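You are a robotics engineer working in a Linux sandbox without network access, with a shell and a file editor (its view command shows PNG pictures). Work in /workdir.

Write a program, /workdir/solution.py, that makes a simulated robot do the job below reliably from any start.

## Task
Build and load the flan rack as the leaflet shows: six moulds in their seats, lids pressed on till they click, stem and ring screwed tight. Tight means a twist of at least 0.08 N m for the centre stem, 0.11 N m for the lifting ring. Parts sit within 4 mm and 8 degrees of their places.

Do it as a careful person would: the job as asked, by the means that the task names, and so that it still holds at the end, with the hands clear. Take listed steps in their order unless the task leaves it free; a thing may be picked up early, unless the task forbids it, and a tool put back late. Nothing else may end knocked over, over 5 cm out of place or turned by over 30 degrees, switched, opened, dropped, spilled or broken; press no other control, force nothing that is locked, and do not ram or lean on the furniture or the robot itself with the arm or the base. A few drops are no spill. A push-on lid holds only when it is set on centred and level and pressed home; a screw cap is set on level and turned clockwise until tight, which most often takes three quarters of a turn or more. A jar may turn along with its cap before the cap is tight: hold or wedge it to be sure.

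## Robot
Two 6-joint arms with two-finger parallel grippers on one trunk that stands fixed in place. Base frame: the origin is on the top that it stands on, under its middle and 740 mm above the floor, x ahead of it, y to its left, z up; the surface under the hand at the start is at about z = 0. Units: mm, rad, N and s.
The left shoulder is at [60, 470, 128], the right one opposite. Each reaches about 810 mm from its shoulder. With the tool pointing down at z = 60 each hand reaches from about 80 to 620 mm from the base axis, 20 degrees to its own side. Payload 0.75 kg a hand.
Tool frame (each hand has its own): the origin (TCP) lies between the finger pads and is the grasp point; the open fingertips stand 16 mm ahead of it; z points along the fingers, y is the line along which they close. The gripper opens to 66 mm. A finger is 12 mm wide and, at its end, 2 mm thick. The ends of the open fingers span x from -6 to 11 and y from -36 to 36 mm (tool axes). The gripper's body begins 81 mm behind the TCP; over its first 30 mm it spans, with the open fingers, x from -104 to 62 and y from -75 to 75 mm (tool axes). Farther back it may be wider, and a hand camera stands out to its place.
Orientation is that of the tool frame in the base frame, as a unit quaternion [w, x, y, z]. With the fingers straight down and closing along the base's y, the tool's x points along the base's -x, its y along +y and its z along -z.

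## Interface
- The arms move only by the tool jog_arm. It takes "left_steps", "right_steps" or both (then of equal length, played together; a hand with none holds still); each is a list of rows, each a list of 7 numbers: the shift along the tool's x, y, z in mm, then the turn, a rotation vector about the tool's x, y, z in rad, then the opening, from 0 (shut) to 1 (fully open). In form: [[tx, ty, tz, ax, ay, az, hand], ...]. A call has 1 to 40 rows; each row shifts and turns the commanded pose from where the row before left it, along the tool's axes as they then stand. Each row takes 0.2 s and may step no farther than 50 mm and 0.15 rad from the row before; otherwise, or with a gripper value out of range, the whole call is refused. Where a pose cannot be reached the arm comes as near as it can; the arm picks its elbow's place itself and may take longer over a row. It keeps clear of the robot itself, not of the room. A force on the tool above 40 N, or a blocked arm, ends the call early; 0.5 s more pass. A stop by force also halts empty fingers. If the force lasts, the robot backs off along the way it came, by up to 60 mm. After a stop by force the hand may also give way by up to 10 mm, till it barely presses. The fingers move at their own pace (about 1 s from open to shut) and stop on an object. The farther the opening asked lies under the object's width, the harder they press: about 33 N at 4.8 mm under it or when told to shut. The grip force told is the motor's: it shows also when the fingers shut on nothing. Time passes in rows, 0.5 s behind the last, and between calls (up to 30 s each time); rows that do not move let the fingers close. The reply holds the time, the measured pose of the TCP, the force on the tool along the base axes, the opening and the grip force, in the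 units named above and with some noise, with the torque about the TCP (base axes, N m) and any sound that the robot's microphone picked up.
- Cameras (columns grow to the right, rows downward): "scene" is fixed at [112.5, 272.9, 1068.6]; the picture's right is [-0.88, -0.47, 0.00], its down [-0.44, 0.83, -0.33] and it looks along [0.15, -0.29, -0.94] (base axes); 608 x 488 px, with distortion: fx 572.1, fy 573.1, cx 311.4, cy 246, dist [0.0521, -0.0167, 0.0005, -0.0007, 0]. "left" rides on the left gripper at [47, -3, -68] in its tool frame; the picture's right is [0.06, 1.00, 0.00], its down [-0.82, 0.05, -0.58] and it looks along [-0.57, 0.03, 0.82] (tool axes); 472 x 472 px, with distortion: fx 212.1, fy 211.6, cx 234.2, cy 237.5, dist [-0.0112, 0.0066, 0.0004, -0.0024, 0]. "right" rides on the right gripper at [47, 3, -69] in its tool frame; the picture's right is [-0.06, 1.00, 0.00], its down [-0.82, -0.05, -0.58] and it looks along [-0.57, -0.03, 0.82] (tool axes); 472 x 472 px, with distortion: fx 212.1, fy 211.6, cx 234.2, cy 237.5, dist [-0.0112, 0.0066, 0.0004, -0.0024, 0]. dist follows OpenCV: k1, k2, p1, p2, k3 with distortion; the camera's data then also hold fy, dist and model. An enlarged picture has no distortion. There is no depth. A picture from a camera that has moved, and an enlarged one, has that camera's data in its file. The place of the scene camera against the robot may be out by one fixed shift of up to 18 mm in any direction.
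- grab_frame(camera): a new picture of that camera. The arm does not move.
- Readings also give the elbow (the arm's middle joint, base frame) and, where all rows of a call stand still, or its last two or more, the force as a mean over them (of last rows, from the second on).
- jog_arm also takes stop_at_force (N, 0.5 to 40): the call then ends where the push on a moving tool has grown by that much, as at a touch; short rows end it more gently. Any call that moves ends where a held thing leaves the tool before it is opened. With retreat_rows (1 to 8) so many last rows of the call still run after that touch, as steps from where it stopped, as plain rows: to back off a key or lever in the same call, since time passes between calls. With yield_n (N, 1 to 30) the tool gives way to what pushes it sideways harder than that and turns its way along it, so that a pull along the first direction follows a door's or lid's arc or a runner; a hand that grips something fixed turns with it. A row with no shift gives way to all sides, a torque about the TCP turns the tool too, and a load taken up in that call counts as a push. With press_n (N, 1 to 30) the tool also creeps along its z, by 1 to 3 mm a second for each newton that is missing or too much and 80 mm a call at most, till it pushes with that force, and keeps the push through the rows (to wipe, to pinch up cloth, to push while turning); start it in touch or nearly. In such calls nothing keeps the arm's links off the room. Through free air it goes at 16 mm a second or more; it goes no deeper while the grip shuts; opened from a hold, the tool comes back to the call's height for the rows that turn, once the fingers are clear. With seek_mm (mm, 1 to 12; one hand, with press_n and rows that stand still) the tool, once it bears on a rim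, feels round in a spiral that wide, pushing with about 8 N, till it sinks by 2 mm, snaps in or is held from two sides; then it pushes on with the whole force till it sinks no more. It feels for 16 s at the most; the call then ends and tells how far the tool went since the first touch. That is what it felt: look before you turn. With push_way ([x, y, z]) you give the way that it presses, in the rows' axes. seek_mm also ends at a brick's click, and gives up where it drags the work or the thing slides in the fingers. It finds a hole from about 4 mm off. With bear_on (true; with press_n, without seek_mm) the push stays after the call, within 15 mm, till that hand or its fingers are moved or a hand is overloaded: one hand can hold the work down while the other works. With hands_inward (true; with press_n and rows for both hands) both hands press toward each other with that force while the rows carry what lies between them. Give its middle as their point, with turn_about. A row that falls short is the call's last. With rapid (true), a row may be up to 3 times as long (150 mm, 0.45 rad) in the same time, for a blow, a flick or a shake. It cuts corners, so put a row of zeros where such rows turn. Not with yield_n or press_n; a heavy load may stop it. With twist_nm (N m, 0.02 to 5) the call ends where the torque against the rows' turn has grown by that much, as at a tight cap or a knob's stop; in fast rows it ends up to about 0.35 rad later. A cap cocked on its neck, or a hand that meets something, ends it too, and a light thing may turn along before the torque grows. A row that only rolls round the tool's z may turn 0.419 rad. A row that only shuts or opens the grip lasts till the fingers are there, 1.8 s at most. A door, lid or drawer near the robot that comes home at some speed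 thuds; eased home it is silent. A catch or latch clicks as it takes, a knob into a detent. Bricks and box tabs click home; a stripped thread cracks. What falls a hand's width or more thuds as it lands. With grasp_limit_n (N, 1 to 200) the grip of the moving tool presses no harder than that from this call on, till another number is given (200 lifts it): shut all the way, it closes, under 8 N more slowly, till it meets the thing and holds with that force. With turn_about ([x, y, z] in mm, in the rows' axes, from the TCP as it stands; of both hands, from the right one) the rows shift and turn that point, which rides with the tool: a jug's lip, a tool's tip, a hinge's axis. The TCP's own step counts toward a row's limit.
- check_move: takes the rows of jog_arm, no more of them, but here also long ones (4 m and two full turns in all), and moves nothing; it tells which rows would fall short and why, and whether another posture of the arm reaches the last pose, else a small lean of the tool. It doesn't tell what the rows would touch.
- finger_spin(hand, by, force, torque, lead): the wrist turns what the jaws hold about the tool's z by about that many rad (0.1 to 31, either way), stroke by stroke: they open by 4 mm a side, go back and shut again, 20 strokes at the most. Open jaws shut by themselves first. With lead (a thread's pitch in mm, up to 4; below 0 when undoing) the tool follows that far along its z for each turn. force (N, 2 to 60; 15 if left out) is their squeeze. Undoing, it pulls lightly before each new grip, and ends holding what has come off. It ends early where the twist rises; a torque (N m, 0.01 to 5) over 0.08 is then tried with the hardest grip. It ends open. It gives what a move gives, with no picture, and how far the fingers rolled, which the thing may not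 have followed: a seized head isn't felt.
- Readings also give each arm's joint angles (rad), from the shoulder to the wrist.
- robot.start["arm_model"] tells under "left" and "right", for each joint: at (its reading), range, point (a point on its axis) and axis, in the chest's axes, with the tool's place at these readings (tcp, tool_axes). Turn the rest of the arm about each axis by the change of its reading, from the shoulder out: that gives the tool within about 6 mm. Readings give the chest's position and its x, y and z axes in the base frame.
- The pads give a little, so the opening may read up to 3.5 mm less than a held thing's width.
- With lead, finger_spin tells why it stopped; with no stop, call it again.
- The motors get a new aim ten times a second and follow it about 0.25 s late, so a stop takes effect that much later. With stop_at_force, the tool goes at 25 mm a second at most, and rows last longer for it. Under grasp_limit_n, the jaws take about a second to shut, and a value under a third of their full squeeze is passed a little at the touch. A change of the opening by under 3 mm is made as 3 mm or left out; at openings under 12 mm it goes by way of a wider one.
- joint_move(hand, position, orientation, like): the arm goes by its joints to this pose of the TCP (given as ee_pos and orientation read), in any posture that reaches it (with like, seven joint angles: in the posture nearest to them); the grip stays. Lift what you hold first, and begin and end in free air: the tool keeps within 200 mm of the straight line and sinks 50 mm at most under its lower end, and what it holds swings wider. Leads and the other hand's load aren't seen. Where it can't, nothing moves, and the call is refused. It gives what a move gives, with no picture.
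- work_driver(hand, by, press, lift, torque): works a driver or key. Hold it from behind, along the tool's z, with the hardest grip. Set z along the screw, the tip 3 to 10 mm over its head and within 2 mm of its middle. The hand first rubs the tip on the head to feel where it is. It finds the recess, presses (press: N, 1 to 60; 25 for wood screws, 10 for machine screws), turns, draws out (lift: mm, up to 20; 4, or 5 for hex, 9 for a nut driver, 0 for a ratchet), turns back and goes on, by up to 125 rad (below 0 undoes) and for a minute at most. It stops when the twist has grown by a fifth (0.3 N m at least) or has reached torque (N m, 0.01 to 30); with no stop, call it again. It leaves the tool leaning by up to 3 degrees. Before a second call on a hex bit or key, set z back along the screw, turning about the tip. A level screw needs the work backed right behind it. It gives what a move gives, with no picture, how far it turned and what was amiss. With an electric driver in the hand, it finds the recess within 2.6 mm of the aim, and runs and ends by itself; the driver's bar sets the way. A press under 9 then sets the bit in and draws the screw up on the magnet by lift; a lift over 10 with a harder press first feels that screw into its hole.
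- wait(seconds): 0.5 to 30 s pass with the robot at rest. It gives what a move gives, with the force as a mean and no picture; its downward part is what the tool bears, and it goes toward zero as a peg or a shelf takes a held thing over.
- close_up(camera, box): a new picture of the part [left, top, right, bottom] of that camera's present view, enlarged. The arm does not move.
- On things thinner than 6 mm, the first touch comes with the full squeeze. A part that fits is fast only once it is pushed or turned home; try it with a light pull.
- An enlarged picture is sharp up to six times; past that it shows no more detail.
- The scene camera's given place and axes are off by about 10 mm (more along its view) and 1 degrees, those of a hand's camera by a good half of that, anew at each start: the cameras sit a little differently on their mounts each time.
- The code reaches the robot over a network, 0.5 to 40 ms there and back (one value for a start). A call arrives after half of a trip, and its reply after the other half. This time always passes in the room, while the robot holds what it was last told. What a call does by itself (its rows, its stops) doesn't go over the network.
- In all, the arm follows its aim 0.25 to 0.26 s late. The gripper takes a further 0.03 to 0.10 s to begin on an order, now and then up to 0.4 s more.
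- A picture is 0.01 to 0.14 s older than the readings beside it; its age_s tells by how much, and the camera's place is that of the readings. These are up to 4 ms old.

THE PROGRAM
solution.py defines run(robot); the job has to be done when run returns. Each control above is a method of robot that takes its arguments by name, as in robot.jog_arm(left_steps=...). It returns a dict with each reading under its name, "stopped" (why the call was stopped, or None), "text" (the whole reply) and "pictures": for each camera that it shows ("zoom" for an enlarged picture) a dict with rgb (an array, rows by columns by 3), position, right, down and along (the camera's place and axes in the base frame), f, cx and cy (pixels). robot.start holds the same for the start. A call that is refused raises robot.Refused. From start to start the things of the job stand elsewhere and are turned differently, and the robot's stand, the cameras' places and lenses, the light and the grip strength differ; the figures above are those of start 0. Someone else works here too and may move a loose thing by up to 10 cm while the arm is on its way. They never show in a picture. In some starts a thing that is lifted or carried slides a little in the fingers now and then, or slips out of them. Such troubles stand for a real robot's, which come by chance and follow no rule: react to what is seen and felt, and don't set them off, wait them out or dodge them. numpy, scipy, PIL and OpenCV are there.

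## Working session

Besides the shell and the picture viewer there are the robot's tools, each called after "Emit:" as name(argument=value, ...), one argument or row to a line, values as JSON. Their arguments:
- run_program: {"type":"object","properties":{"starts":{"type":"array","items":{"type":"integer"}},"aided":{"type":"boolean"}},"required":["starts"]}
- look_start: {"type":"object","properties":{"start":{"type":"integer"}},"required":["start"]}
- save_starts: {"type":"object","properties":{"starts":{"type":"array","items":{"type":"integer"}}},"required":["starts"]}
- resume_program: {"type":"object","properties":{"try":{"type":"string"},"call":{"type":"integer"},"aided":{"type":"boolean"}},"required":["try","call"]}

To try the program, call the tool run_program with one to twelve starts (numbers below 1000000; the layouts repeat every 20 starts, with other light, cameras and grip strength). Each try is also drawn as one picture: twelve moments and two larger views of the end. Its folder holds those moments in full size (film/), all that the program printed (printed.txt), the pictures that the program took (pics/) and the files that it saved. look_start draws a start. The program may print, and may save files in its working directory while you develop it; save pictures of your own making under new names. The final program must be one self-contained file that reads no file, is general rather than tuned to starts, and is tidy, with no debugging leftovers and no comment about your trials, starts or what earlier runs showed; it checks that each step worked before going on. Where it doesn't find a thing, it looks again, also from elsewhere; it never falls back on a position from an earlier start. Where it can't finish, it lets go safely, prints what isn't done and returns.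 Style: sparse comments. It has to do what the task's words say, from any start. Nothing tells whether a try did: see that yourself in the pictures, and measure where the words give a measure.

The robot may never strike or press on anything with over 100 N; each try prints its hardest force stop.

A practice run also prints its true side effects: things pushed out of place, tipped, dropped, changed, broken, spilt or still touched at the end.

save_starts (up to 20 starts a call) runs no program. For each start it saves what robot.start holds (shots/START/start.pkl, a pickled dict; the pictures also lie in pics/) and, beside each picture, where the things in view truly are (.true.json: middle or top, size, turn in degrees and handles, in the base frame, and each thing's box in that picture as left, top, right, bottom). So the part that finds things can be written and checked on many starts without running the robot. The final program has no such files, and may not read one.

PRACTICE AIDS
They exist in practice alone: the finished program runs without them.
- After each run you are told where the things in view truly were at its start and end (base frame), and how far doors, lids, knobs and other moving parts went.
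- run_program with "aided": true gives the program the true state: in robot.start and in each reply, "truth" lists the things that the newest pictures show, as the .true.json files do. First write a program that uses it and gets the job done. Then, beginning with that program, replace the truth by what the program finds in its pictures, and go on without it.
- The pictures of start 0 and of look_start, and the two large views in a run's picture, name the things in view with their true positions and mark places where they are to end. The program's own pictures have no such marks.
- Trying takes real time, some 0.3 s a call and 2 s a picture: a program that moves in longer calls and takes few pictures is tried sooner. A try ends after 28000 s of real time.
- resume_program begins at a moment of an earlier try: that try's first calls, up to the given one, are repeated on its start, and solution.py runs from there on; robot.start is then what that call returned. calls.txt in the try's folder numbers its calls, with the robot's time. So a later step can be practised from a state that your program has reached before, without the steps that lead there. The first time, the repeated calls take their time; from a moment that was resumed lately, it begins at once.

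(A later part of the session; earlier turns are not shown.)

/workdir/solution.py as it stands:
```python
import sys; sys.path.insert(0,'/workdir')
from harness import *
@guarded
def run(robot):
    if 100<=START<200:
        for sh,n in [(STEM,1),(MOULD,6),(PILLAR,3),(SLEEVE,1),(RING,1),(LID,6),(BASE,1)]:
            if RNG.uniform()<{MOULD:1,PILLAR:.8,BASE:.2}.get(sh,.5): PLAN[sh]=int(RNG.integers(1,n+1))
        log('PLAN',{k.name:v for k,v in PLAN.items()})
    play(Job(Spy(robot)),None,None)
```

```bash
cd /workdir; ls; wc -l src/*.py; cat build.sh; cat final.py
```

```text
__pycache__
build.sh
core.py
dev.py
final.py
harness.py
kin0.py
lg.sh
lib0.py
mont.py
ov.py
pics
runs
shots
sm.sh
solution.py
src
start0
tmp
vis0.py
viz.py
  110 src/a_base.py
  130 src/b_shape.py
   55 src/c_parts.py
  153 src/d_see.py
  168 src/e_find.py
  114 src/f_chain.py
  186 src/g_arm.py
  156 src/h_cell.py
  242 src/i_eyes.py
  360 src/j_hands.py
  214 src/k_job.py
 1888 total
#!/bin/bash
cd /workdir; cat src/[a-z]_*.py > core.py
"""core.py without the log lines -> solution.py"""
import re,sys
L=[l for l in open('core.py') if not re.match(r'\s*log(_fit|_held)?\(',l)]
open(sys.argv[1] if len(sys.argv)>1 else 'solution.py','w').write(''.join(L))
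```

```bash
cd /workdir; cat src/k_job.py
```

```text
# ---------------------------------------------------------------- the job

CALIBRATION_VIEWS = ((0, -10, 0, 270), (-70, -10, 15, 230), (-70, -10, -15, 260), (0, 15, 0, 220), (0, -10, 20, 240),
                     (70, -10, 15, 260), (70, -10, -15, 230), (0, -25, 0, 220), (0, -10, -20, 240), (0, 0, 0, 190))


class Job(Worker):
    def __init__(self, robot):
        super().__init__()
        self.left, self.right = Arm(robot, "left"), Arm(robot, "right")

    def other(self, arm):
        return self.right if arm is self.left else self.left

    def park(self, arm):
        spot = Pose([240, np.sign(arm.chain.shoulder[1]) * 340, 215], pointing(0))
        if norm(arm.pose.p - spot.p) > 30:
            self.travel(arm, spot)

    def use(self, arm):
        self.park(self.other(arm))
        return arm

    def sight_base(self, arm):
        for x, y in ((240, 90), (330, 60), (220, -30), (150, 60), (330, 190)):
            arm.go(within_reach(arm, Pose([x, y * np.sign(arm.chain.shoulder[1]), 230], pointing(0))))
            for fit in find_racks(arm.look(), BASE):
                return fit.pose.p * [1, 1, 0]
        raise Trouble("the footed rack is not to be seen")

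    def calibrate(self, arm):
        """Looks at the footed rack from all sides to learn how far the arm's readings are off."""
        centre = self.base.pose.p if self.base else self.sight_base(arm)
        for _ in range(4):
            arm.chain.errors[:] = 0
            out, room, sightings, views = bearing(centre - arm.chain.shoulder), self.gauge(arm), [], []
            for yaw, lean, side, distance in CALIBRATION_VIEWS:
                for tilt in np.arange(0, 55, 5) * DEG:
                    turn = Pose(centre, rot(np.cross(heading(out), UP) * tilt) @ rot(heading(out) * side * DEG))
                    goal = turn @ arm.viewpoint(0 * UP, out + yaw * DEG, lean * DEG, distance)
                    goal.p[2] = max(goal.p[2], 190)
                    if arm.chain.reach(goal) is not None and room(goal) > 10:
                        self.travel(arm, goal)
                        views.append(arm.look())
                        for fit in find_racks(views[-1], BASE)[:1]:
                            sightings.append((arm.q, views[-1].pose.inv @ fit.pose))
                        break
            if len(sightings) >= 8:
                for view in views:
                    view.pose, view.blockers = arm.chain.told_mount, []
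                fingers = fit_shape(Fingers(arm.opening), Pose(), views[::2], [5, 5, 5, 0.01, 0.01, 0.015], (24, 12, 6, 3, 2))
                fingers = arm.chain.told_mount.inv @ fingers.pose
                rack, fitting = arm.chain.calibrate(sightings, fingers)
                if self.base and apart(rack.p, self.base.pose.p) < 35:
                    rack, fitting = arm.chain.calibrate(sightings, fingers, self.base.pose)
                if fitting.sum() >= 8 and fitting[-2:].any():
                    self.things = [thing for thing in self.things if thing is not self.base]
                    self.base = Thing(BASE, rack)
                    self.things.append(self.base)
                    return
            centre = self.sight_base(arm)
        raise Trouble(f"the {arm.side} arm's camera and readings don't agree")

    def prepare(self):
        for arm in (self.left, self.right):
            self.calibrate(self.use(arm))
            self.survey(arm)
        self.fence()

    def persist(self, arm, step, *args):
        """Does a step, and after trouble takes stock and does it again."""
        arm.setbacks = []
        for failures in range(7):
            try:
                if failures:
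                    self.recover(arm, failures)
                self.use(arm)
                if any(self.missing(arm, shape) for shape in STOCK[arm.side]):
                    self.survey(arm, [arm.look()])
                return step(arm, *args)
            except (Trouble, ValueError) as trouble:
                arm.setbacks.append(arm.q)
                log("TROUBLE", repr(trouble))
                if failures == 6:
                    raise
                print(f"{trouble}: looking again")

    def back_off(self, arm):
        """Rises clear, with the fingers open if they are empty."""
        arm.relax()
        if arm.held and not self.holds(arm, arm.held):
            self.forget(arm.held)
            arm.held = None
        if not arm.held:
            arm.set_grip(max(arm.grip, min(arm.opening + 20, FULL_OPENING)))
        arm.lift(np.clip(230 - arm.pose.p[2], 0, 70) * UP)

    def recover(self, arm, failures):
        self.back_off(arm)
        if arm.held and arm.held.shape is not STEM and not arm.clicked and (arm.held.shape in DECK or failures > 1):
            self.put_aside(arm)
        if not self.covered:
            self.find_rack(arm)

    def centre_base(self, arm):
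        """Carries the footed rack to where both arms reach all over it."""
        base = self.base
        cloud = np.vstack([thing.cloud for thing in self.things if thing is not base])

        def cost(spot):
            gap = norm(cloud[:, :2] - spot[:2], axis=1).min() - BASE.radius
            return apart(spot, (215, 0)) + abs(spot[1]) + 4 * max(30 - gap, 0)

        spot = min((np.array([x, y, 0.0]) for x in range(175, 270, 10) for y in range(-40, 41, 10)), key=cost)
        self.pick(arm, base)
        self.set_down(arm, level(spot, base.pose.yaw - wrap(base.pose.yaw - np.pi / 3, TURN / 3)))
        self.check_rack(arm.look())

    def install(self, arm, shape, support, seat):
        """Fetches a part and leaves it on its seat."""
        if not arm.held:
            if shape is UPPER and not self.covered:
                self.find_rack(arm)
            thing = min(self.loose(shape), key=lambda thing: apart(thing.pose.p, support.pose(seat)))
            self.pick(arm, thing, support, Pose(seat))
        thing = arm.held
        for _ in range(2):
            if held_lying(thing.local) and self.onward(arm, thing, thing.local, support, Pose(seat)) >= DETOUR:
                self.put_aside(arm)
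                self.pick(arm, thing, support, Pose(seat))
        self.place(arm, support, Pose(seat))
        return self.leave(arm, support, Pose(seat))

    def fit(self, shape, support, seat):
        """The part that sits on that seat, which is fetched if there is none."""
        arm = self.left if shape in STOCK["left"] else self.right
        seated = [thing for thing in self.carried(support) if norm(thing.local.p - seat) < 10]
        return seated[0] if seated else self.persist(arm, self.install, shape, support, seat)

    def fit_base(self):
        self.persist(min((self.left, self.right), key=lambda arm: apart(arm.chain.shoulder, self.base.pose.p)),
                     self.centre_base)

    def fit_stem(self):
        self.stem = self.fit(STEM, self.base, 20 * UP)
        self.persist(self.right, self.screw, self.stem, 0.08, 16)
        self.stem.local = Pose(DECK[BASE] * UP)

    def fit_moulds(self):
        for seat in SEATS:
            self.fit(MOULD, self.tier, seat + (DECK[self.tier.shape] + MOULD_FOOT) * UP)

    def fit_lids(self):
        for mould in self.carried(self.tier):
            if mould.shape is MOULD:
                self.fit(LID, mould, LID_FOOT * UP)

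    def fit_pillars(self):
        for peg in PEGS:
            self.fit(PILLAR, self.base, peg + 16 * UP)

    def check_tier(self):
        for _ in range(3):
            if self.persist(self.right if self.upper else self.left, self.audit):
                return
            self.fit_moulds()
            self.fit_lids()
            self.fit_pillars()
        raise Trouble("parts keep leaving their places")

    def fit_upper(self):
        self.fit(UPPER, self.base, 84 * UP)

    def fit_sleeve(self):
        self.fit(SLEEVE, self.upper, 24 * UP)

    def fit_ring(self):
        self.persist(self.right, self.screw, self.fit(RING, self.upper, 62 * UP), 0.11, 58)

    def steps(self):
        return [("finding the parts", self.prepare), ("setting out the footed rack", self.fit_base),
                ("the centre stem", self.fit_stem), ("the lower moulds", self.fit_moulds),
                ("the lower lids", self.fit_lids), ("the pillars", self.fit_pillars),
                ("checking the lower tier", self.check_tier), ("the upper rack", self.fit_upper),
                ("the sleeve", self.fit_sleeve), ("the lifting ring", self.fit_ring),
                ("the upper moulds", self.fit_moulds), ("the upper lids", self.fit_lids),
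                ("checking the upper tier", self.check_tier)]

    def finish(self):
        """Puts back whatever is still held and takes both hands clear."""
        for arm in sorted((self.left, self.right), key=lambda arm: abs(arm.pose.p[1])):
            self.back_off(arm)
            if arm.held:
                self.put_aside(arm)
            self.park(arm)


def run(robot):
    job = Job(robot)
    failures = (Trouble, ValueError, robot.Refused)
    steps = job.steps()
    try:
        while steps:
            steps[0][1]()
            steps.pop(0)
        print("The rack is built and loaded.")
    except failures as trouble:
        print(f"Stopped: {trouble}. Not done: {', '.join(name for name, _ in steps)}.")
    try:
        job.finish()
    except failures as trouble:
        print(f"The hands are not parked: {trouble}.")
```

```bash
cd /workdir; cat src/j_hands.py
```

```text
# ---------------------------------------------------------------- picking and placing

ON_AXIS = np.array([0.5, 0, 10])  # where the fingers take a part that the wrist is to turn
YAWS = np.arange(0, 360, 15) * DEG
ROLL_END = 2.8
# For each part: the heights over its seat at which it first meets its guide and at which the fit gets close,
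# and how far off it may be there.
ENTRIES = {STEM: (8, 8, 0.8), MOULD: (5, 5, 1.3), LID: (6, 4.5, 0.6), PILLAR: (14, 14, 0.8),
           UPPER: (70, 60, 0.7), SLEEVE: (46, 36, 0.7), RING: (8, 8, 0.7)}
STOOD_UP = (MOULD, LID, SLEEVE)  # parts that are set upright before they are fitted
DETOUR = 90  # the cost of laying a part down to take it anew


def held_lying(local):
    return local.axis[2] > -np.cos(42 * DEG)


class Worker(Watcher):
    def grasp_pose(self, thing, yaw, lean, pad=PAD):
        R = pointing(0, lean)
        return thing.pose @ level(UP * GRIPS[thing.shape][0], yaw) @ Pose(-R @ pad, R)

    def holds_on(self, thing):
        """The ways (yaw, lean) to take a thing as it stands or lies."""
        if not thing.pose.lies:
            # A wide part is taken leaning, so that the camera sees past it.
            leans = (13, 21, 30, 38) if thing.shape in (MOULD, LID) else (0, 10, 20, 30)
            return list(itertools.product(YAWS, np.array(leans) * DEG))
        flat = bearing(thing.pose.R.T @ UP)
        leans = np.arange(62 if thing.shape is RING else 50, 100, 4) * DEG
        ways = itertools.product((flat, flat + np.pi), np.r_[leans, -leans])
        ways = [way for way in ways if self.grasp_pose(thing, *way).axis[2] < -np.cos(38 * DEG)]
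        if not ways:
            raise Trouble(f"the {thing.shape.name} lies on its head")
        return ways

    def onward(self, arm, thing, local, support, seat):
        """A cost for going on with a part that is held so."""
        if held_lying(local) and thing.shape in STOOD_UP:
            return DETOUR + min(crowding(local.inv(HAND_CORNERS)[:, 2].min()), DETOUR)
        return min(self.way_in(arm, thing, local, support, seat, YAWS[::2])[0], DETOUR if held_lying(local) else 500)

    def pick(self, arm, thing, support=None, seat=None):
        """Takes a thing, after a close look at it, in a way that suits its seat, and lifts it a little."""
        height, _, opening = GRIPS[thing.shape]
        room = self.gauge(arm, opening, ignore=[thing], floor=-30)
        if thing.shape is SLEEVE and thing.pose.axis @ unit(thing.pose.p - arm.chain.shoulder) > 0.1:
            # Either end will do for its top, and the nearer one is handier.
            thing.pose = thing.pose @ Pose(SLEEVE.height * UP, rot([np.pi, 0, 0]))

        @functools.cache
        def later(lean):
            return self.onward(arm, thing, self.grasp_pose(thing, 0, lean).inv @ thing.pose, support, seat) if support else 0

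        def cost(way):
            poses = [self.grasp_pose(thing, *way) + rise * UP for rise in (0, 20, 45)]
            return effort(arm, *poses[::2]) + crowding(min(map(room, poses))) + 30 * abs(way[1]) + later(way[1])

        way = min(self.holds_on(thing), key=cost)
        arm.grip = opening
        self.travel(arm, self.grasp_pose(thing, *way) + 45 * UP)
        tip = tipping(thing, 0.08)
        for rise, slack in ((24, 5), (0, 2)):
            if not self.refit(thing, arm.look(thing.cloud), [slack, slack, 2, tip, tip, 0.05]):
                self.forget(thing)
                raise Trouble(f"the {thing.shape.name} is not where it was")
            goal = self.grasp_pose(thing, *way)
            arm.lower(goal + rise * UP, learn=1 if rise else 0.7)
        self.shut_on(arm, thing, goal)
        arm.held, arm.clicked, thing.home = thing, False, thing.pose
        thing.hand_to(arm)
        # The fingers centre the part and square it to their faces.
        centre = thing.local(UP * height) * [1, 0, 1]
        R = swing(thing.local.axis, unit(thing.local.axis * [1, 0, 1])) @ thing.local.R
        thing.local = Pose(centre - R[:, 2] * height, R)
        arm.lift(34 * UP)
        self.check_held(arm)

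    def shut_on(self, arm, thing, goal):
        for _ in range(3):
            miss = np.abs(goal.inv(arm.pose(PAD)) - PAD)
            if (miss < [1.2, 1.5, 2]).all():
                break
            if norm(miss) > 14:
                raise Trouble(f"the hand is kept from the {thing.shape.name}")
            arm.lower(goal)
        arm.set_grip(0)
        if not self.holds(arm, thing):
            arm.set_grip(GRIPS[thing.shape][2])
            raise Trouble(f"the fingers missed the {thing.shape.name}")

    def set_down(self, arm, pose):
        """Sets the held part down loose."""
        thing = arm.held
        goal = pose @ thing.local.inv
        self.travel(arm, goal + 36 * UP)
        arm.lower(goal + 18 * UP, learn=1)
        arm.lower(goal + 3 * UP)
        if self.sink(arm, lambda: thing.pose.p[2] - pose.p[2] + 3, 5) > 11:
            raise Trouble(f"the {thing.shape.name} doesn't come down on the table")
        self.release(arm, None)
        arm.lift(60 * UP, speed=15)

    def put_aside(self, arm):
        """Sets the held part down where a wide one first stood and there is room now, so that it is handy to take."""
        thing, shape = arm.held, arm.held.shape
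        if shape in DECK:
            return self.set_down(arm, thing.home)
        rests = []
        if held_lying(thing.local):
            rests += [rest @ level(0 * UP, np.pi / 2 - bearing(-thing.local.R[2])) for rest in lying(shape, 30, [0])]
        if shape in STOOD_UP or not rests:
            rests += [level(0 * UP, yaw) for yaw in YAWS[::2]]
        spots = [pose.p + shift for first, pose in self.scenery[arm.side][1]
                 if first in (BASE, MOULD, LID, shape) and pose.tilt < 0.2
                 for shift in (thirds(45) if first is BASE else [0])]
        room = self.gauge(arm, GRIPS[shape][2], floor=-30, load=False)
        others = KDTree(np.vstack([other.cloud[:, :2] for other in self.things if other is not thing]))

        def cost(pose):
            gap = others.query(pose(shape.cloud)[:, :2])[0].min()
            if gap < 5:
                return np.inf
            tools = [pose @ thing.local.inv + rise * UP for rise in (0, 60)]
            total = effort(arm, *tools) + crowding(min(gap - 10, *map(room, tools))) + apart(pose.p, thing.pose.p) / 100
            if pose.lies and total < np.inf:
                laid = Thing(shape, pose)
                tools = [self.grasp_pose(laid, *way) for way in self.holds_on(laid) if abs(way[1]) < 63 * DEG]
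                total += DETOUR + min((effort(arm, tool) + crowding(room(tool)) for tool in tools), default=np.inf)
            return total

        self.set_down(arm, min((rest + spot for rest in rests for spot in spots), key=cost))

    def outward(self, thing, target):
        """On the upper tier a part comes in from the side, past the ring."""
        return (target.p - self.base.pose.p) * [0.3, 0.3, 0] * bool(self.upper) * (thing.shape in (MOULD, LID))

    def blindness(self, arm, tool, shape, local, support):
        """A cost for what the camera would miss, from that pose, of the rack, of a mould and of the held part."""
        view, tier = arm.eye(tool), self.tier
        view.blockers = [(other.shape, other.pose) for other in self.things if isinstance(other.carrier, Thing)
                         and other is not tier and other is not support and other.pose.p[2] > tier.pose.p[2]]
        cost = 50 * (1 - view.shows((tool @ local)(shape.cloud[::4])).mean()) + 40 * max(view.pose.axis[2] + 0.25, 0)
        view.blockers += [(Fingers(GRIPS[shape][1]), tool), (shape, tool @ local)]
        circle = np.array([heading(a) for a in YAWS])
        cost += 40 * max(0.35 - view.shows(tier.pose(BASE.radius * circle + DECK[tier.shape] * UP)).mean(), 0)
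        if support.shape is MOULD:
            cost += 30 * max(0.5 - view.shows(support.pose(MOULD.radius * circle + MOULD.height * UP)).mean(), 0)
        return cost

    def way_in(self, arm, thing, local, support, seat, yaws):
        """The cost and the yaw of the best way to bring a part, held so, onto its seat."""
        first, close, _ = ENTRIES[thing.shape]
        room = self.gauge(arm, GRIPS[thing.shape][2], ignore=[thing], floor=0, load=False)
        outward = self.outward(thing, support.pose @ seat)

        def cost(yaw):
            home = support.pose @ seat @ level(0 * UP, yaw) @ local.inv
            poses = [home, home + (close + 20) * UP, home + (first + 36) * UP + outward]
            total = effort(arm, *poses) + crowding(min(map(room, poses)))
            if total < np.inf and thing.shape is not UPPER:
                looks = [home + (first + 18) * UP + shift for shift in (0, outward)]
                total += np.mean([self.blindness(arm, tool, thing.shape, local, support) for tool in looks])
            return total

        return min((cost(yaw), yaw) for yaw in yaws)

    def place(self, arm, support, seat):
        """Sets the held part on a seat of the support."""
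        thing, held_at = arm.held, arm.held.local.axis
        first, close, slack = ENTRIES[thing.shape]

        def tool(height, bias=0):
            return support.pose @ seat @ level(height * UP + bias, yaw) @ thing.local.inv

        def offset():
            return (support.pose @ seat).inv(thing.pose.p)

        def look():
            self.check_held(arm)
            if thing.local.axis @ held_at < np.cos(12 * DEG):
                raise Trouble(f"the {thing.shape.name} has turned in the fingers")
            if thing.shape is not UPPER:
                view = arm.look(self.tier.cloud)
                self.check_rack(view)
                if support.shape is MOULD:
                    self.centre_mould(support, view)
                if thing.shape in (SLEEVE, RING):
                    self.centre_stem(view)

        if norm(offset()[:2]) < 4 and offset()[2] < close and self.push_home(arm, support, seat):
            return
        outward = self.outward(thing, support.pose @ seat)
        cost, yaw = self.way_in(arm, thing, thing.local, support, seat, YAWS[::8] if thing.shape is UPPER else YAWS)
        log("yaw", yaw / DEG, cost)
        self.travel(arm, tool(first + 32) + outward)
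        look()
        arm.lower(tool(first + 18) + outward, 1, outward)
        # Each miss makes the spot that was tried less likely to be the right one.
        spots = block(np.arange(-4, 4.1, 0.25), np.arange(-4, 4.1, 0.25), [0])
        odds = np.exp(-0.5 * (norm(spots, axis=1) / 1.2) ** 2)
        drift = np.zeros(3)
        for _ in range(12):
            look()
            bias = spots[odds.argmax()] - drift
            for attempt in range(7):
                arm.lower(tool(close + 4, bias), free=outward)
                tried = offset()
                if apart(tried, bias) < slack + 0.1 * attempt and close + 1 < tried[2] < close + 7:
                    break
            log("offset", attempt, tried, bias)
            if self.push_home(arm, support, seat):
                return
            log("STUCK", thing.shape.name, offset())
            if offset()[2] > first + 3:
                break
            drift = (offset() - tried) * [0.5, 0.5, 0]
            odds *= 1 - 0.7 * np.exp(-0.5 * (norm((spots - tried - drift)[:, :2], axis=1) / 1.0) ** 2)
            arm.relax()
            arm.lift((first + 18 - offset()[2]) * UP)
        raise Trouble(f"the {thing.shape.name} doesn't go into its place")

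    def sink(self, arm, height, rim=0.0):
        """Lowers the held part till its height is gone or it sticks, gently near the rim; gives the height left."""
        start, top, force = arm.aim, height(), 0
        lead = np.clip(top - rim + 3, 4, 9)
        while height() > 1.2 and force <= (15 if 4 < height() < rim - 4 else 6):
            before = height()
            arm.bear_down(start, top - before + min(lead, before + 2), force)
            gain = before - height()
            log("sink", round(before, 1), round(height(), 1), round(lead, 1), force)
            # An aim far ahead of a stuck part would push it sideways, so force takes the place of lead.
            lead, force = (7, 0) if gain > 0.7 * lead else (2.5, 3 if gain > 1 else force + 3)
        return height()

    def push_home(self, arm, support, seat):
        thing = arm.held
        rim = ENTRIES[thing.shape][1]

        def height():
            return (support.pose @ seat).inv(thing.pose.p)[2]

        if thing.shape is LID:
            if self.sink(arm, height, rim) > 3:
                # A lid that hangs on the rim may drop in as the push comes off.
                arm.relax()
            return height() < 3 and self.snap(arm)
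        if thing.shape is not UPPER:
            return self.sink(arm, height, rim) < 3.2
        if self.sink(arm, lambda: height() - 13, rim - 13) > 3:
            return False
        arm.bear_down(arm.aim, 0, turn=wrap(support.pose.yaw - thing.pose.yaw, TURN / 3))
        # If the upper rack lands on the pillars' pins, it is turned to and fro till they find their holes.
        self.sink(arm, height, 9)
        for turn in np.array([2.5, -5, 7.5, -10, 12.5, -15]) * DEG:
            if height() > 3.2:
                log("JIGGLE", height())
                arm.bear_down(arm.aim, 0, turn=turn)
                if height() < 7:
                    self.sink(arm, height, 11)
        return height() < 3.2

    def snap(self, arm):
        """Pushes the lid down, a little harder each time, till it has clicked."""
        start = arm.aim
        for force in range(3, 40, 3):
            if not arm.clicked:
                reply = arm.bear_down(start, 0, force)
                log("press", force, arm.pose(PAD), reply[arm.side + "_ft_force"])
                if reply["stopped"] or reply[arm.side + "_ft_force"][2] > 35:
                    break
        return arm.clicked

    def release(self, arm, carrier):
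        thing = arm.held
        arm.relax()
        thing.hand_to(carrier)
        arm.held = None
        arm.set_grip(GRIPS[thing.shape][2])

    def leave(self, arm, support, seat):
        """Lets go, backs off and sees that the part sits in its place."""
        thing = arm.held
        self.release(arm, support)
        thing.local = seat @ level(0 * UP, thing.local.yaw)
        arm.lift(30 * unit(UP - arm.pose.axis))
        view = arm.look(np.vstack([self.tier.cloud, thing.cloud]))
        if thing.shape is not UPPER:
            self.sees_rack(view)
        # The upper rack hides the rest, and may have dragged it along.
        play = {UPPER: 10, LID: 5}.get(thing.shape, 3.5)
        spread = [0.4 * play, 0.4 * play, 4, 0.03, 0.03, 0.04]
        seen = self.refit(thing, view, spread) or self.refit(thing, self.inspect(arm, thing), spread)
        pose, (x, y, z) = thing.pose, thing.local.p - seat.p
        log("seated", thing.shape.name, thing.local.p - seat.p, thing.local.tilt / DEG)
        if not seen or np.hypot(x, y) > play or z > 3.5 or thing.local.tilt > 4 * DEG:
            thing.hand_to(None)
            raise Trouble(f"the {thing.shape.name} is not in its place")
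        thing.local = seat @ level(0 * UP, thing.local.yaw)
        if thing.shape is MOULD:
            self.centre_mould(thing, view)
        if thing.shape is UPPER:
            self.upper = thing
            self.move_rack(pose)
        return thing

    def regrip(self, arm, thing):
        """Takes a screwed part anew, with the wrist wound back."""
        arm.grip = GRIPS[thing.shape][2]
        options = [(arm.chain.reach(self.grasp_pose(thing, yaw, 0, ON_AXIS)), yaw)
                   for yaw in (YAWS[::12] if thing.shape is RING else YAWS)]
        yaw = min((q[5], yaw) for q, yaw in options if q is not None and q[5] > -ROLL_END)[1]
        above = self.grasp_pose(thing, yaw, 0, ON_AXIS) + 18 * UP
        if apart(arm.pose.p, above.p) < 8 and arm.pose.axis[2] < -0.995:
            arm.lift((above.p - arm.pose.p)[2] * UP)
            arm.roll(arm.chain.reach(above, margin=0)[5] - arm.aim[5], 0.35)
        else:
            self.travel(arm, above + 40 * UP)
            arm.go(above)
        view = arm.look()
        self.check_rack(view)
        self.refit(thing, view, [0.5, 0.5, 2, 0.01, 0.01, 0.1], 0.14)
        log("screwed", thing.local.p)
        goal = self.grasp_pose(thing, yaw, 0, ON_AXIS)
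        arm.lower(goal)
        self.shut_on(arm, thing, goal)
        arm.bear_down(arm.aim, 4)

    def find_loop(self, arm, ring):
        """Sees how the ring is turned, since the fingers may have slipped on it."""
        view = self.shade(arm.look(ring.cloud), ring)
        ring.pose = max((ring.pose @ level(0 * UP, yaw) for yaw in np.arange(-90, 90, 5) * DEG),
                        key=lambda pose: quick_score(RING, pose, view))

    def screw(self, arm, thing, twist, home):
        """Turns a part clockwise, stroke by stroke, till it is down at its home height and takes that twist."""
        stops = 0
        for _ in range(24):
            self.regrip(arm, thing)
            start = arm.q[5]
            if stops:
                stopped = arm.roll(0.9, 0.03, twist_nm=twist + 0.01)["stopped"]
            else:
                stopped = arm.roll(ROLL_END - arm.aim[5], 0.16, twist_nm=0.06)["stopped"]
            stops = stops + 1 if stopped else 0
            if stops > 1:
                # A stop lets the wrist spring back, so the last pull has none: the fingers slip before it can strip.
                arm.roll(0.4, 0.04)
                log("PULL", arm.robot.wait(seconds=0.5)[arm.side + "_wrist_torque"], (arm.aim - arm.q)[5])
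            thing.local = thing.local @ level(0 * UP, start - arm.q[5])
            arm.relax()
            arm.set_grip(GRIPS[thing.shape][2])
            if thing.shape is RING:
                self.find_loop(arm, thing)
            if stops > (1 if thing.local.p[2] < home + 2 else 3):
                arm.lift(60 * UP)
                return
        raise Trouble(f"the {thing.shape.name} doesn't get tight")
```

```bash
cd /workdir; cat src/i_eyes.py; cat src/e_find.py
```

```text
# ---------------------------------------------------------------- keeping track of things

# For each part: the height at which the pads take it, its width there, and the opening to come with.
GRIPS = {BASE: (23.5, 5.6, 24), UPPER: (12.5, 22, 34), MOULD: (34, 52, 66), LID: (16, 14, 36),
         PILLAR: (57, 14, 36), STEM: (60, 14, 34), SLEEVE: (24, 19, 38), RING: (4, 22, 56)}
# Places of the tool (x, y, lean) from which each arm's side of the table is searched.
SURVEY = {"left": ((120, 220, 0), (240, 170, 0), (380, 210, 8), (380, 420, 8), (230, 400, 0)),
          "right": ((110, -190, 0), (250, -170, 0), (350, -130, 22), (370, -360, 22), (240, -390, 0))}
STOCK = {"left": {MOULD: 6, PILLAR: 3}, "right": {UPPER: 1, LID: 6, STEM: 1, SLEEVE: 1, RING: 1}}


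def crowding(gap):
    return 0.1 * (18 - min(gap, 18)) ** 2 + 6 * max(-gap, 0)


def tipping(thing, angle):
    """How far a thing may be tilted from what is believed: a slender one that stands, hardly at all."""
    return 0.025 if thing.shape in (PILLAR, STEM, BASE) and thing.pose.tilt < 0.1 else angle


class Watcher(Table):
    def __init__(self):
        super().__init__()
        self.base = self.stem = self.upper = None
        self.scenery = {}

    @property
    def tier(self):
        return self.upper or self.base

    @property
    def covered(self):
        """Whether the upper rack lies loose on the footed one and hides it."""
        return any(apart(rack.pose.p, self.base.pose.p) < 40 for rack in self.loose(UPPER))

    @property
    def parts(self):
        """The shapes and poses of all but the rack's tiers, on which something may have fallen."""
        return [(thing.shape, thing.pose) for thing in self.things if thing not in (self.base, self.upper)]

    def refit(self, thing, view, spread, least=0.25):
        """Updates a standing thing from a picture; gives the fit's merit, or 0 if it isn't there."""
        shape, guess, view = thing.shape, thing.pose, self.shade(view, thing)
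        cover = doubt(guess, Pose(shape.middle(guess)), spread)
        reach = np.clip(2 * max(spread[:3]) * view.f[0] / norm(shape.middle(guess) - view.pose.p), 8, 36)
        reaches = np.geomspace(reach, 2, 4 + (reach > 16))
        fit = fit_shape(shape, guess, [view], cover, reaches)
        if fit.score < 0.36:
            starts = np.random.default_rng(0).multivariate_normal(np.zeros(6), cover, 8)
            fit = max([fit] + [fit_shape(shape, guess, [view], cover, reaches, guess.moved(x)) for x in starts],
                      key=lambda fit: fit.merit)
        log_fit(thing, fit, view)
        # Lying on the table, a thin bright rod mirrors it and shows faint edges.
        if fit.score < least * (0.72 if shape in (PILLAR, STEM) and guess.lies else 1) or fit.count < 25:
            return 0
        thing.pose = fit.pose
        return fit.merit

    def refit_held(self, arm):
        """Updates how the held part sits in the fingers; False if it isn't seen there."""
        thing = arm.held
        shape, guess, view = thing.shape, thing.pose, self.shade(arm.look(thing.cloud), thing)
        pads = arm.pose @ Pose(PAD)
        firm = doubt(guess, pads, [1, 0.3, 1, 0.01, 0.025, 0.02])
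        slid = doubt(guess, pads, [4, 0.5, 5, 0.02, 0.15, 0.05]) + doubt(guess, guess, [0, 0, 0, 0, 0, 0.2])
        fits = [fit_shape(shape, guess, [view], firm, (6, 3, 2)), fit_shape(shape, guess, [view], slid, (24, 12, 6, 3, 2))]
        if max(fit.score for fit in fits) < 0.36:
            starts = np.random.default_rng(0).multivariate_normal(np.zeros(6), 2 * slid, 24)
            fits += [fit_shape(shape, guess, [view], 4 * slid, (24, 12, 6, 3, 2), guess.moved(x)) for x in starts]
        fit = max(fits, key=lambda fit: fit.score * fit.count * (1.12 if fit is fits[0] else 1))
        log_held(arm, fit, view)
        if fit.score > 0.22:
            thing.pose = fit.pose
        return fit.score > 0.22

    @staticmethod
    def holds(arm, thing):
        return abs(arm.opening - GRIPS[thing.shape][1] + 1.5) < 4

    def check_held(self, arm):
        if not self.holds(arm, arm.held) or not self.refit_held(arm):
            raise Trouble(f"the {arm.held.shape.name} slipped")

    def move_rack(self, pose):
        """Puts the whole rack, level, where its top tier has that pose."""
        top = self.upper.local if self.upper else Pose()
        self.base.pose = level(pose.p - top.p, pose.yaw - top.yaw)

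    def sees_rack(self, view, slack=2.5):
        """Updates the whole rack from a picture of its top tier."""
        self.base.pose = self.base.pose + (0.5 - self.base.pose.p[2]) * UP
        tier, local = self.tier, self.tier.local
        if not self.refit(tier, view, [slack, slack, 0.7, 0.002, 0.002, slack / 100]):
            return False
        pose, tier.local = tier.pose, local
        self.move_rack(pose)
        return True

    def centre_mould(self, mould, view):
        """Measures where, within the play of its seat, a mould stands."""
        if self.refit(mould, view, [1.2, 1.2, 0.2, 0.002, 0.002, 0.01], 0.3):
            mould.local = level([*mould.local.p[:2], DECK[mould.carrier.shape] + MOULD_FOOT], mould.local.yaw)

    def centre_stem(self, view):
        """Shifts the rack to where the stem's tip shows, which tells more about that tip than the rack's rim does."""
        if self.refit(self.stem, view, [1.2, 1.2, 0.7, 0.002, 0.002, 0.01], 0.45):
            self.base.pose = self.base.pose + (self.stem.pose.p - self.base.pose.p) * [1, 1, 0]
        self.stem.local = Pose(DECK[BASE] * UP)

    def check_rack(self, view):
        if not self.sees_rack(view):
            raise Trouble("the rack is not where it was")

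    def find_rack(self, arm):
        """Looks at the rack from above, and for it if it has been moved."""
        tier, was, deck = self.tier, self.tier.pose, DECK[self.tier.shape]

        def likeness(pose):
            self.move_rack(pose)
            return quick_score(tier.shape, pose, self.shade(view, tier))

        for turn in (0, 1, -1):
            view = self.inspect(arm, tier, turn)
            if self.sees_rack(view):
                return view
            view = arm.look()
            poses = [level([*plate.p[:2], was.p[2]], was.yaw + yaw) for plate in find_plates(view, was.p[2] + deck)
                     if apart(plate.p, was.p) < 125 for yaw in np.arange(-56, 60, 8) * DEG]
            if poses:
                self.move_rack(max(poses, key=likeness))
                if self.sees_rack(view, 5):
                    return self.inspect(arm, tier, turn)
            self.move_rack(was)
        raise Trouble("the rack is not to be seen")

    def inspect(self, arm, thing, turn=0.0):
        """A picture of a thing from above, out of the way of everything."""
        target, room = thing.shape.middle(thing.pose), self.gauge(arm)
        out = bearing(target - arm.chain.shoulder) + turn
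        height = max(180, target[2] + 130)

        def spot(yaw, lean):
            poses = (arm.viewpoint(target, out + yaw * DEG, lean * DEG, distance, (0 if arm.held else 10) * DEG)
                     for distance in range(170, 500, 15))
            return next((pose for pose in poses if pose.p[2] > height), Pose())

        def cost(way):
            pose = spot(*way)
            if not 70 < pose.p[0] < 380:
                return np.inf
            return effort(arm, pose) + crowding(room(pose) - 8) + 0.04 * abs(way[0]) + 0.2 * abs(way[1] - 8)

        self.travel(arm, spot(*min(itertools.product((0, -30, 30, -70, 70, -110, 110), (8, -8, 16, 24, 34, 44)), key=cost)))
        return arm.look(thing.cloud)

    def forget(self, thing):
        """Marks a part as one to be looked for; the footed rack is looked for near where it was last."""
        if thing is self.base:
            thing.carrier, thing.local = None, level(thing.pose.p * [1, 1, 0], thing.pose.yaw)
        else:
            self.things.remove(thing)

    def missing(self, arm, shape):
        return STOCK[arm.side][shape] - sum(thing.shape is shape for thing in self.things)

    def scan(self, arm, shift=(0, 0, 0), yaw=0):
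        """Pictures of this arm's side of the table."""
        views = []
        arm.grip = FULL_OPENING
        for x, y, lean in SURVEY[arm.side]:
            self.travel(arm, within_reach(arm, Pose([x, y, 215], pointing(yaw * DEG, lean * DEG)) + shift))
            views += [arm.zoom(box) for box in ((0, 0, 256, 256), (215, 0, 471, 256))]
        return views

    def stands(self, thing, views, if_hidden=True):
        """Whether pictures bear out where a thing is thought to be."""
        tip = tipping(thing, 0.05)
        fit = fit_shape(thing.shape, thing.pose, [self.shade(view, thing) for view in views], [2, 2, 2, tip, tip, 0.05], (6, 3, 2))
        log("stands", thing.shape.name, thing.pose.p, round(fit.score, 2), fit.count)
        return if_hidden if fit.count < 40 else fit.score > 0.27

    def survey(self, arm, views=()):
        """Finds those loose parts of this arm's side that are missing or no longer where they were."""
        stock, views = STOCK[arm.side], list(views)
        centre = np.array([300, np.sign(arm.chain.shoulder[1]) * 250, 0])
        for shift, yaw in (((0, 0, 0), 0), ((-25, 70, 0), 30), ((-25, -70, 0), -30)):
            views += self.scan(arm, shift, yaw)
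            self.things = [thing for thing in self.things
                           if thing.carrier or thing.shape not in stock or self.stands(thing, views)]
            fallen = yaw < 0 or arm.side in self.scenery
            for shape in stock:
                if self.missing(arm, shape):
                    fits = detect(shape, views, centre, (280, 300), self.missing(arm, shape) + 5, self.parts, fallen)
                    if arm.side in self.scenery:
                        deck = self.tier.pose((DECK[self.tier.shape] - 3) * UP)
                        fits += detect(shape, [self.shade(view, self.tier) for view in views], deck, 80, 3, self.parts, fallen)
                    for fit in sorted(fits, key=lambda fit: -fit.merit):
                        with contextlib.suppress(Unreachable):
                            self.confirm(arm, Thing(shape, fit.pose), fit)
            if not any(self.missing(arm, shape) for shape in stock):
                self.scenery.setdefault(arm.side, (views, [(thing.shape, thing.pose) for thing in self.things]))
                return
        raise Trouble("not to be found: " + ", ".join(shape.name for shape in stock if self.missing(arm, shape)))

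    def is_scenery(self, arm, thing, score):
        """Whether the first pictures showed the same edges, in a place where no part stood."""
        views, parts = self.scenery.get(arm.side, ([], []))
        return (not any(overlap(thing.shape, thing.pose, *part) for part in parts)
                and fit_shape(thing.shape, thing.pose, views, [1.5, 1.5, 1.5, 0.02, 0.02, 0.02], (3, 2)).score > 0.7 * score)

    def confirm(self, arm, thing, fit):
        """Adds a find to the things if a close look bears it out, and in doubt a second from another side."""
        def free():
            floor = DECK[BASE] if apart(thing.pose.p, self.base.pose.p) < BASE.radius else 0
            return (thing.shape is UPPER or thing.cloud[:, 2].min() > floor - 9) and not any(
                overlap(thing.shape, thing.pose, *part) for part in self.parts)

        if fit.merit > 0.12 and self.missing(arm, thing.shape) and free() and not self.is_scenery(arm, thing, fit.score):
            log("find", thing.shape.name, thing.pose.p, round(thing.pose.tilt / DEG), round(fit.merit, 2), fit.count)
            tip, view = tipping(thing, 0.18), self.inspect(arm, thing)
            if thing.shape is MOULD and thing.pose.lies:
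                thing.pose = best_turn(MOULD, thing.pose, self.shade(view, thing))
            merit = self.refit(thing, view, [5, 5, 3, tip, tip, 0.15], 0.3)
            if 0 < merit < 0.46:
                merit = self.refit(thing, self.inspect(arm, thing, np.sign(thing.pose.p[1])), [2, 2, 2, tip, tip, 0.1], 0.33)
            if merit and free():
                self.things.append(thing)

    def audit(self, arm):
        """Sees whether all that stands on the top tier is still in its place, and forgets what isn't."""
        tops = [(self.carried(thing) or [thing])[0] for thing in self.carried(self.tier) if thing.shape in (MOULD, PILLAR)]
        for turn in (0, 1.3, -1.3):
            view = self.inspect(arm, self.tier, turn) if turn else self.find_rack(arm)
            self.check_rack(view)
            tops = [thing for thing in tops if not self.stands(thing, [view], False)]
            if not tops:
                return True
        for thing in tops:
            self.forget(thing)
        return False


# ---------------------------------------------------------------- finding things

def quick_score(shape, pose, view):
    _, pixels, normals, _ = outline(shape, pose, view, 7)
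    if len(pixels) < 12:
        return 0.0
    return match(np.zeros(len(pixels)), *steps_across(view, pixels, normals, 3, shape.colour), 2.5)[1].mean()


def find_plates(view, height):
    """Poses of round blue plates at about that height, from their rims; the camera's pose may be rough."""
    blue = is_blue(cv2.GaussianBlur(np.float32(view.rgb), (0, 0), 1.0)).astype(np.uint8)
    for contour in cv2.findContours(blue, cv2.RETR_EXTERNAL, cv2.CHAIN_APPROX_NONE)[0]:
        if cv2.contourArea(contour) < 2500:
            continue
        pixels = contour[::2, 0].astype(float)
        rim = view.at_height(pixels, height)
        inward = unit(np.cross(UP, np.roll(rim, -4, 0) - np.roll(rim, 4, 0)))
        votes = rim + BASE.radius * inward
        free = view.inside(pixels) & (norm(rim - view.pose.p, axis=1) < 600)
        for _ in range(2):
            close = (norm(votes[:, None] - votes, axis=2) < 20) & free & free[:, None]
            chosen = close[close.sum(1).argmax()]
            if chosen.sum() < 30:
                break
            free &= ~chosen
            yield fit_rim(view, pixels[chosen], votes[chosen].mean(0))


def find_racks(view, wanted):
    """Fits of the empty footed or upper rack, the best first."""
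    found = []
    for plate in find_plates(view, 14):
        fits = {}
        for shape, top in DECK.items():
            guesses = [plate @ level(-top * UP, yaw) for yaw in np.arange(0, 120, 8) * DEG]
            guess = max(guesses, key=lambda pose: quick_score(shape, pose, view))
            fits[shape] = fit_shape(shape, guess, [view], [5, 5, 8, 0.06, 0.06, 0.08], (8, 5, 3, 2))
        pins = fits[BASE].pose(np.array([0 * UP, *PEGS]) + 26 * UP)
        bright = (view.colours(pins).min(1) > 100) & view.shows(pins)
        shape = BASE if fits[BASE].score + 0.03 * (bright.sum() - 1.5) > fits[UPPER].score else UPPER
        if shape is wanted and fits[shape].score > 0.33 and fits[shape].count > 150:
            found.append(fits[shape])
    return sorted(found, key=lambda fit: -fit.merit)


def fit_rim(view, pixels, centre):
    rays = view.ray(pixels)

    def misses(x):
        plate = Pose(centre).moved(np.r_[x, 0])
        eye, d = plate.inv(view.pose.p), rays @ plate.R
        return np.r_[norm(eye[:2] - d[:, :2] * eye[2] / d[:, 2:], axis=1) - BASE.radius, x[2] / 8, x[3:] / 0.05]

    x = least_squares(misses, np.zeros(5), loss="cauchy", f_scale=2, x_scale=[1, 1, 1, 0.01, 0.01], max_nfev=20).x
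    return Pose(centre).moved(np.r_[x, 0])


def edge_field(view):
    """Each pixel's edge direction as a double-angle vector, about as long for faint edges as for strong ones."""
    if view.field is None:
        smooth = cv2.GaussianBlur(np.float32(view.rgb), (0, 0), 0.9)
        gx, gy = (cv2.Sobel(smooth, -1, k, 1 - k, scale=1 / 8) for k in (1, 0))
        xx, xy, yy = (gx * gx).sum(2), (gx * gy).sum(2), (gy * gy).sum(2)
        view.field = cv2.GaussianBlur(np.dstack([xx - yy, 2 * xy]) / (xx + yy + 9)[..., None], (0, 0), 1.0)
        view.field[[0, -1]] = view.field[:, [0, -1]] = 0
    return view.field


def hunt(shape, views, centre, reach, rests, count, taken):
    """The likeliest free places within reach of centre for a shape in one of the rests (poses at the origin)."""
    tile = np.stack([*np.meshgrid(np.arange(-19.0, 20, 2), np.arange(-19.0, 20, 2)), np.zeros((20, 20))], -1).reshape(-1, 3)
    spans = [40 * (np.arange(n) - (n - 1) / 2) for n in np.ceil(np.broadcast_to(reach, 2) / 20)]
    found = []
    for x, y, rest in itertools.product(*spans, rests):
        pose = rest + centre + [x, y, 0]
        total, weight = 0, 0
        for view in views:
            if not view.inside(view.project(shape.middle(pose)), -20):
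                continue
            points, _, normals, _ = outline(shape, pose, view, 6)
            if len(points) < 8:
                continue
            few = slice(None, None, 1 + len(points) // 50)
            nx, ny = normals[few].T
            field = sample(edge_field(view), view.project(points[few] + tile[:, None]))
            rare = ((normals[few] @ normals[few].T) ** 8).sum(1) ** -0.6
            share = np.sqrt(len(points))
            total = total + share * (field[..., 0] * (nx * nx - ny * ny) + field[..., 1] * 2 * nx * ny) @ rare / rare.sum()
            weight += share
        if weight:
            found.append((total.max() / (weight + 8), pose + tile[total.argmax()]))
    kept = []
    for _, pose in sorted(found, key=lambda item: -item[0]):
        if len(kept) < count and not any(overlap(shape, pose, *part) for part in taken) and all(
                apart(pose.p, other.p) > shape.radius or pose.axis @ other.axis < 0.9 for other in kept):
            kept.append(pose)
    return kept


def colour_spots(shape, views, centre, reach, count):
    """Places on the table where a small patch of the shape's colour stands alone."""
    xs, ys = (np.arange(c - r, c + r, 3.0) for c, r in zip(centre, np.broadcast_to(reach, 2)))
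    grid = np.stack([*np.meshgrid(xs, ys), np.full((len(ys), len(xs)), centre[2] + 14.0)], -1)
    hits, looks = 0.0, 0.5
    for view in views:
        seen = view.shows(grid.reshape(-1, 3)).reshape(grid.shape[:2])
        hits = hits + seen * shape.colour(sample(view.rgb, view.project(grid)))
        looks = looks + seen
    share = (hits / looks).astype(np.float32)
    merit = cv2.GaussianBlur(share, (0, 0), 3) - 1.5 * cv2.GaussianBlur(share, (0, 0), 12)
    peaks = (merit == cv2.dilate(merit, np.ones((15, 15)))) & (merit > 0.02)
    return list(grid[peaks][np.argsort(-merit[peaks])[:count]] - 14 * UP)


def lying(shape, step, floors):
    """The ways in which the shape may lie when it has fallen over, with its middle over the origin."""
    tilt = {MOULD: 80, LID: 148, RING: 96}.get(shape, 90) * DEG
    turns = [rot(UP * yaw * DEG) @ rot([tilt, 0, 0]) for yaw in range(0, 360, step)]
    return [Pose([*(-R[:2, 2] * shape.height / 2), z - (shape.cloud @ R[2]).min()], R) for R in turns for z in floors]


def best_turn(shape, pose, view):
    """The best fit to a close picture, whichever way the shape is turned about its middle."""
    middle = Pose(shape.middle(pose))
    guesses = [middle @ level(0 * UP, yaw * DEG) @ middle.inv @ pose for yaw in range(0, 360, 15)]
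    fits = [fit_shape(shape, guess, [view], doubt(guess, middle, [5, 5, 3, 0.1, 0.1, 0.15]), (36, 18, 9, 4, 2))
            for guess in guesses]
    return max(fits, key=lambda fit: fit.merit).pose


def overlap(shape, pose, other_shape, other_pose):
    """Whether two parts would stand in each other."""
    def spine(shape, pose):
        girth = shape.rings[:, 2].max()
        return pose(np.linspace(0.1, 0.9, 9)[:, None] * shape.height * UP), girth

    (a, ra), (b, rb) = spine(shape, pose), spine(other_shape, other_pose)
    return norm(a[:, None] - b, axis=2).min() < 0.75 * (ra + rb)


def detect(shape, views, centre, reach, count, taken, fallen):
    """Fits of the shape in a region, clear of the (shape, pose) pairs that are taken, the best first."""
    standing, guesses, spots = [Pose(), Pose(TRAY_TOP * UP)], [], []
    if shape in DECK:
        guesses = [fit.pose for view in views for fit in find_racks(view, shape)]
    elif shape in (RING, SLEEVE):
        spots = colour_spots(shape, views, centre, reach, 4)
    else:
        guesses = hunt(shape, views, centre, reach, standing, count + 12, taken)
        if fallen:
            for pose in guesses[:6] + hunt(shape, views, centre, reach, lying(shape, 15, [5]), 30, taken):
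                if len(spots) < 14 and all(apart(shape.middle(pose), spot) > 15 for spot in spots):
                    spots.append(np.r_[shape.middle(pose)[:2], centre[2]])
    for spot in spots:
        guesses += hunt(shape, views, spot, 20, lying(shape, 6, [0, TRAY_TOP]) + standing, 4, taken)
    fits = []
    for guess in guesses:
        tip = 0.03 if guess.tilt < 0.01 and shape in (PILLAR, STEM, SLEEVE) else 0.15
        spread = doubt(guess, Pose(shape.middle(guess)), [3, 3, 3, tip, tip, 0.15])
        fits.append(fit_shape(shape, guess, views, spread, (7, 4, 2)))
    kept = []
    for fit in sorted(fits, key=lambda fit: -fit.merit):
        if not any(overlap(shape, fit.pose, shape, other.pose) for other in kept):
            kept.append(fit)
    return kept[:count]
```

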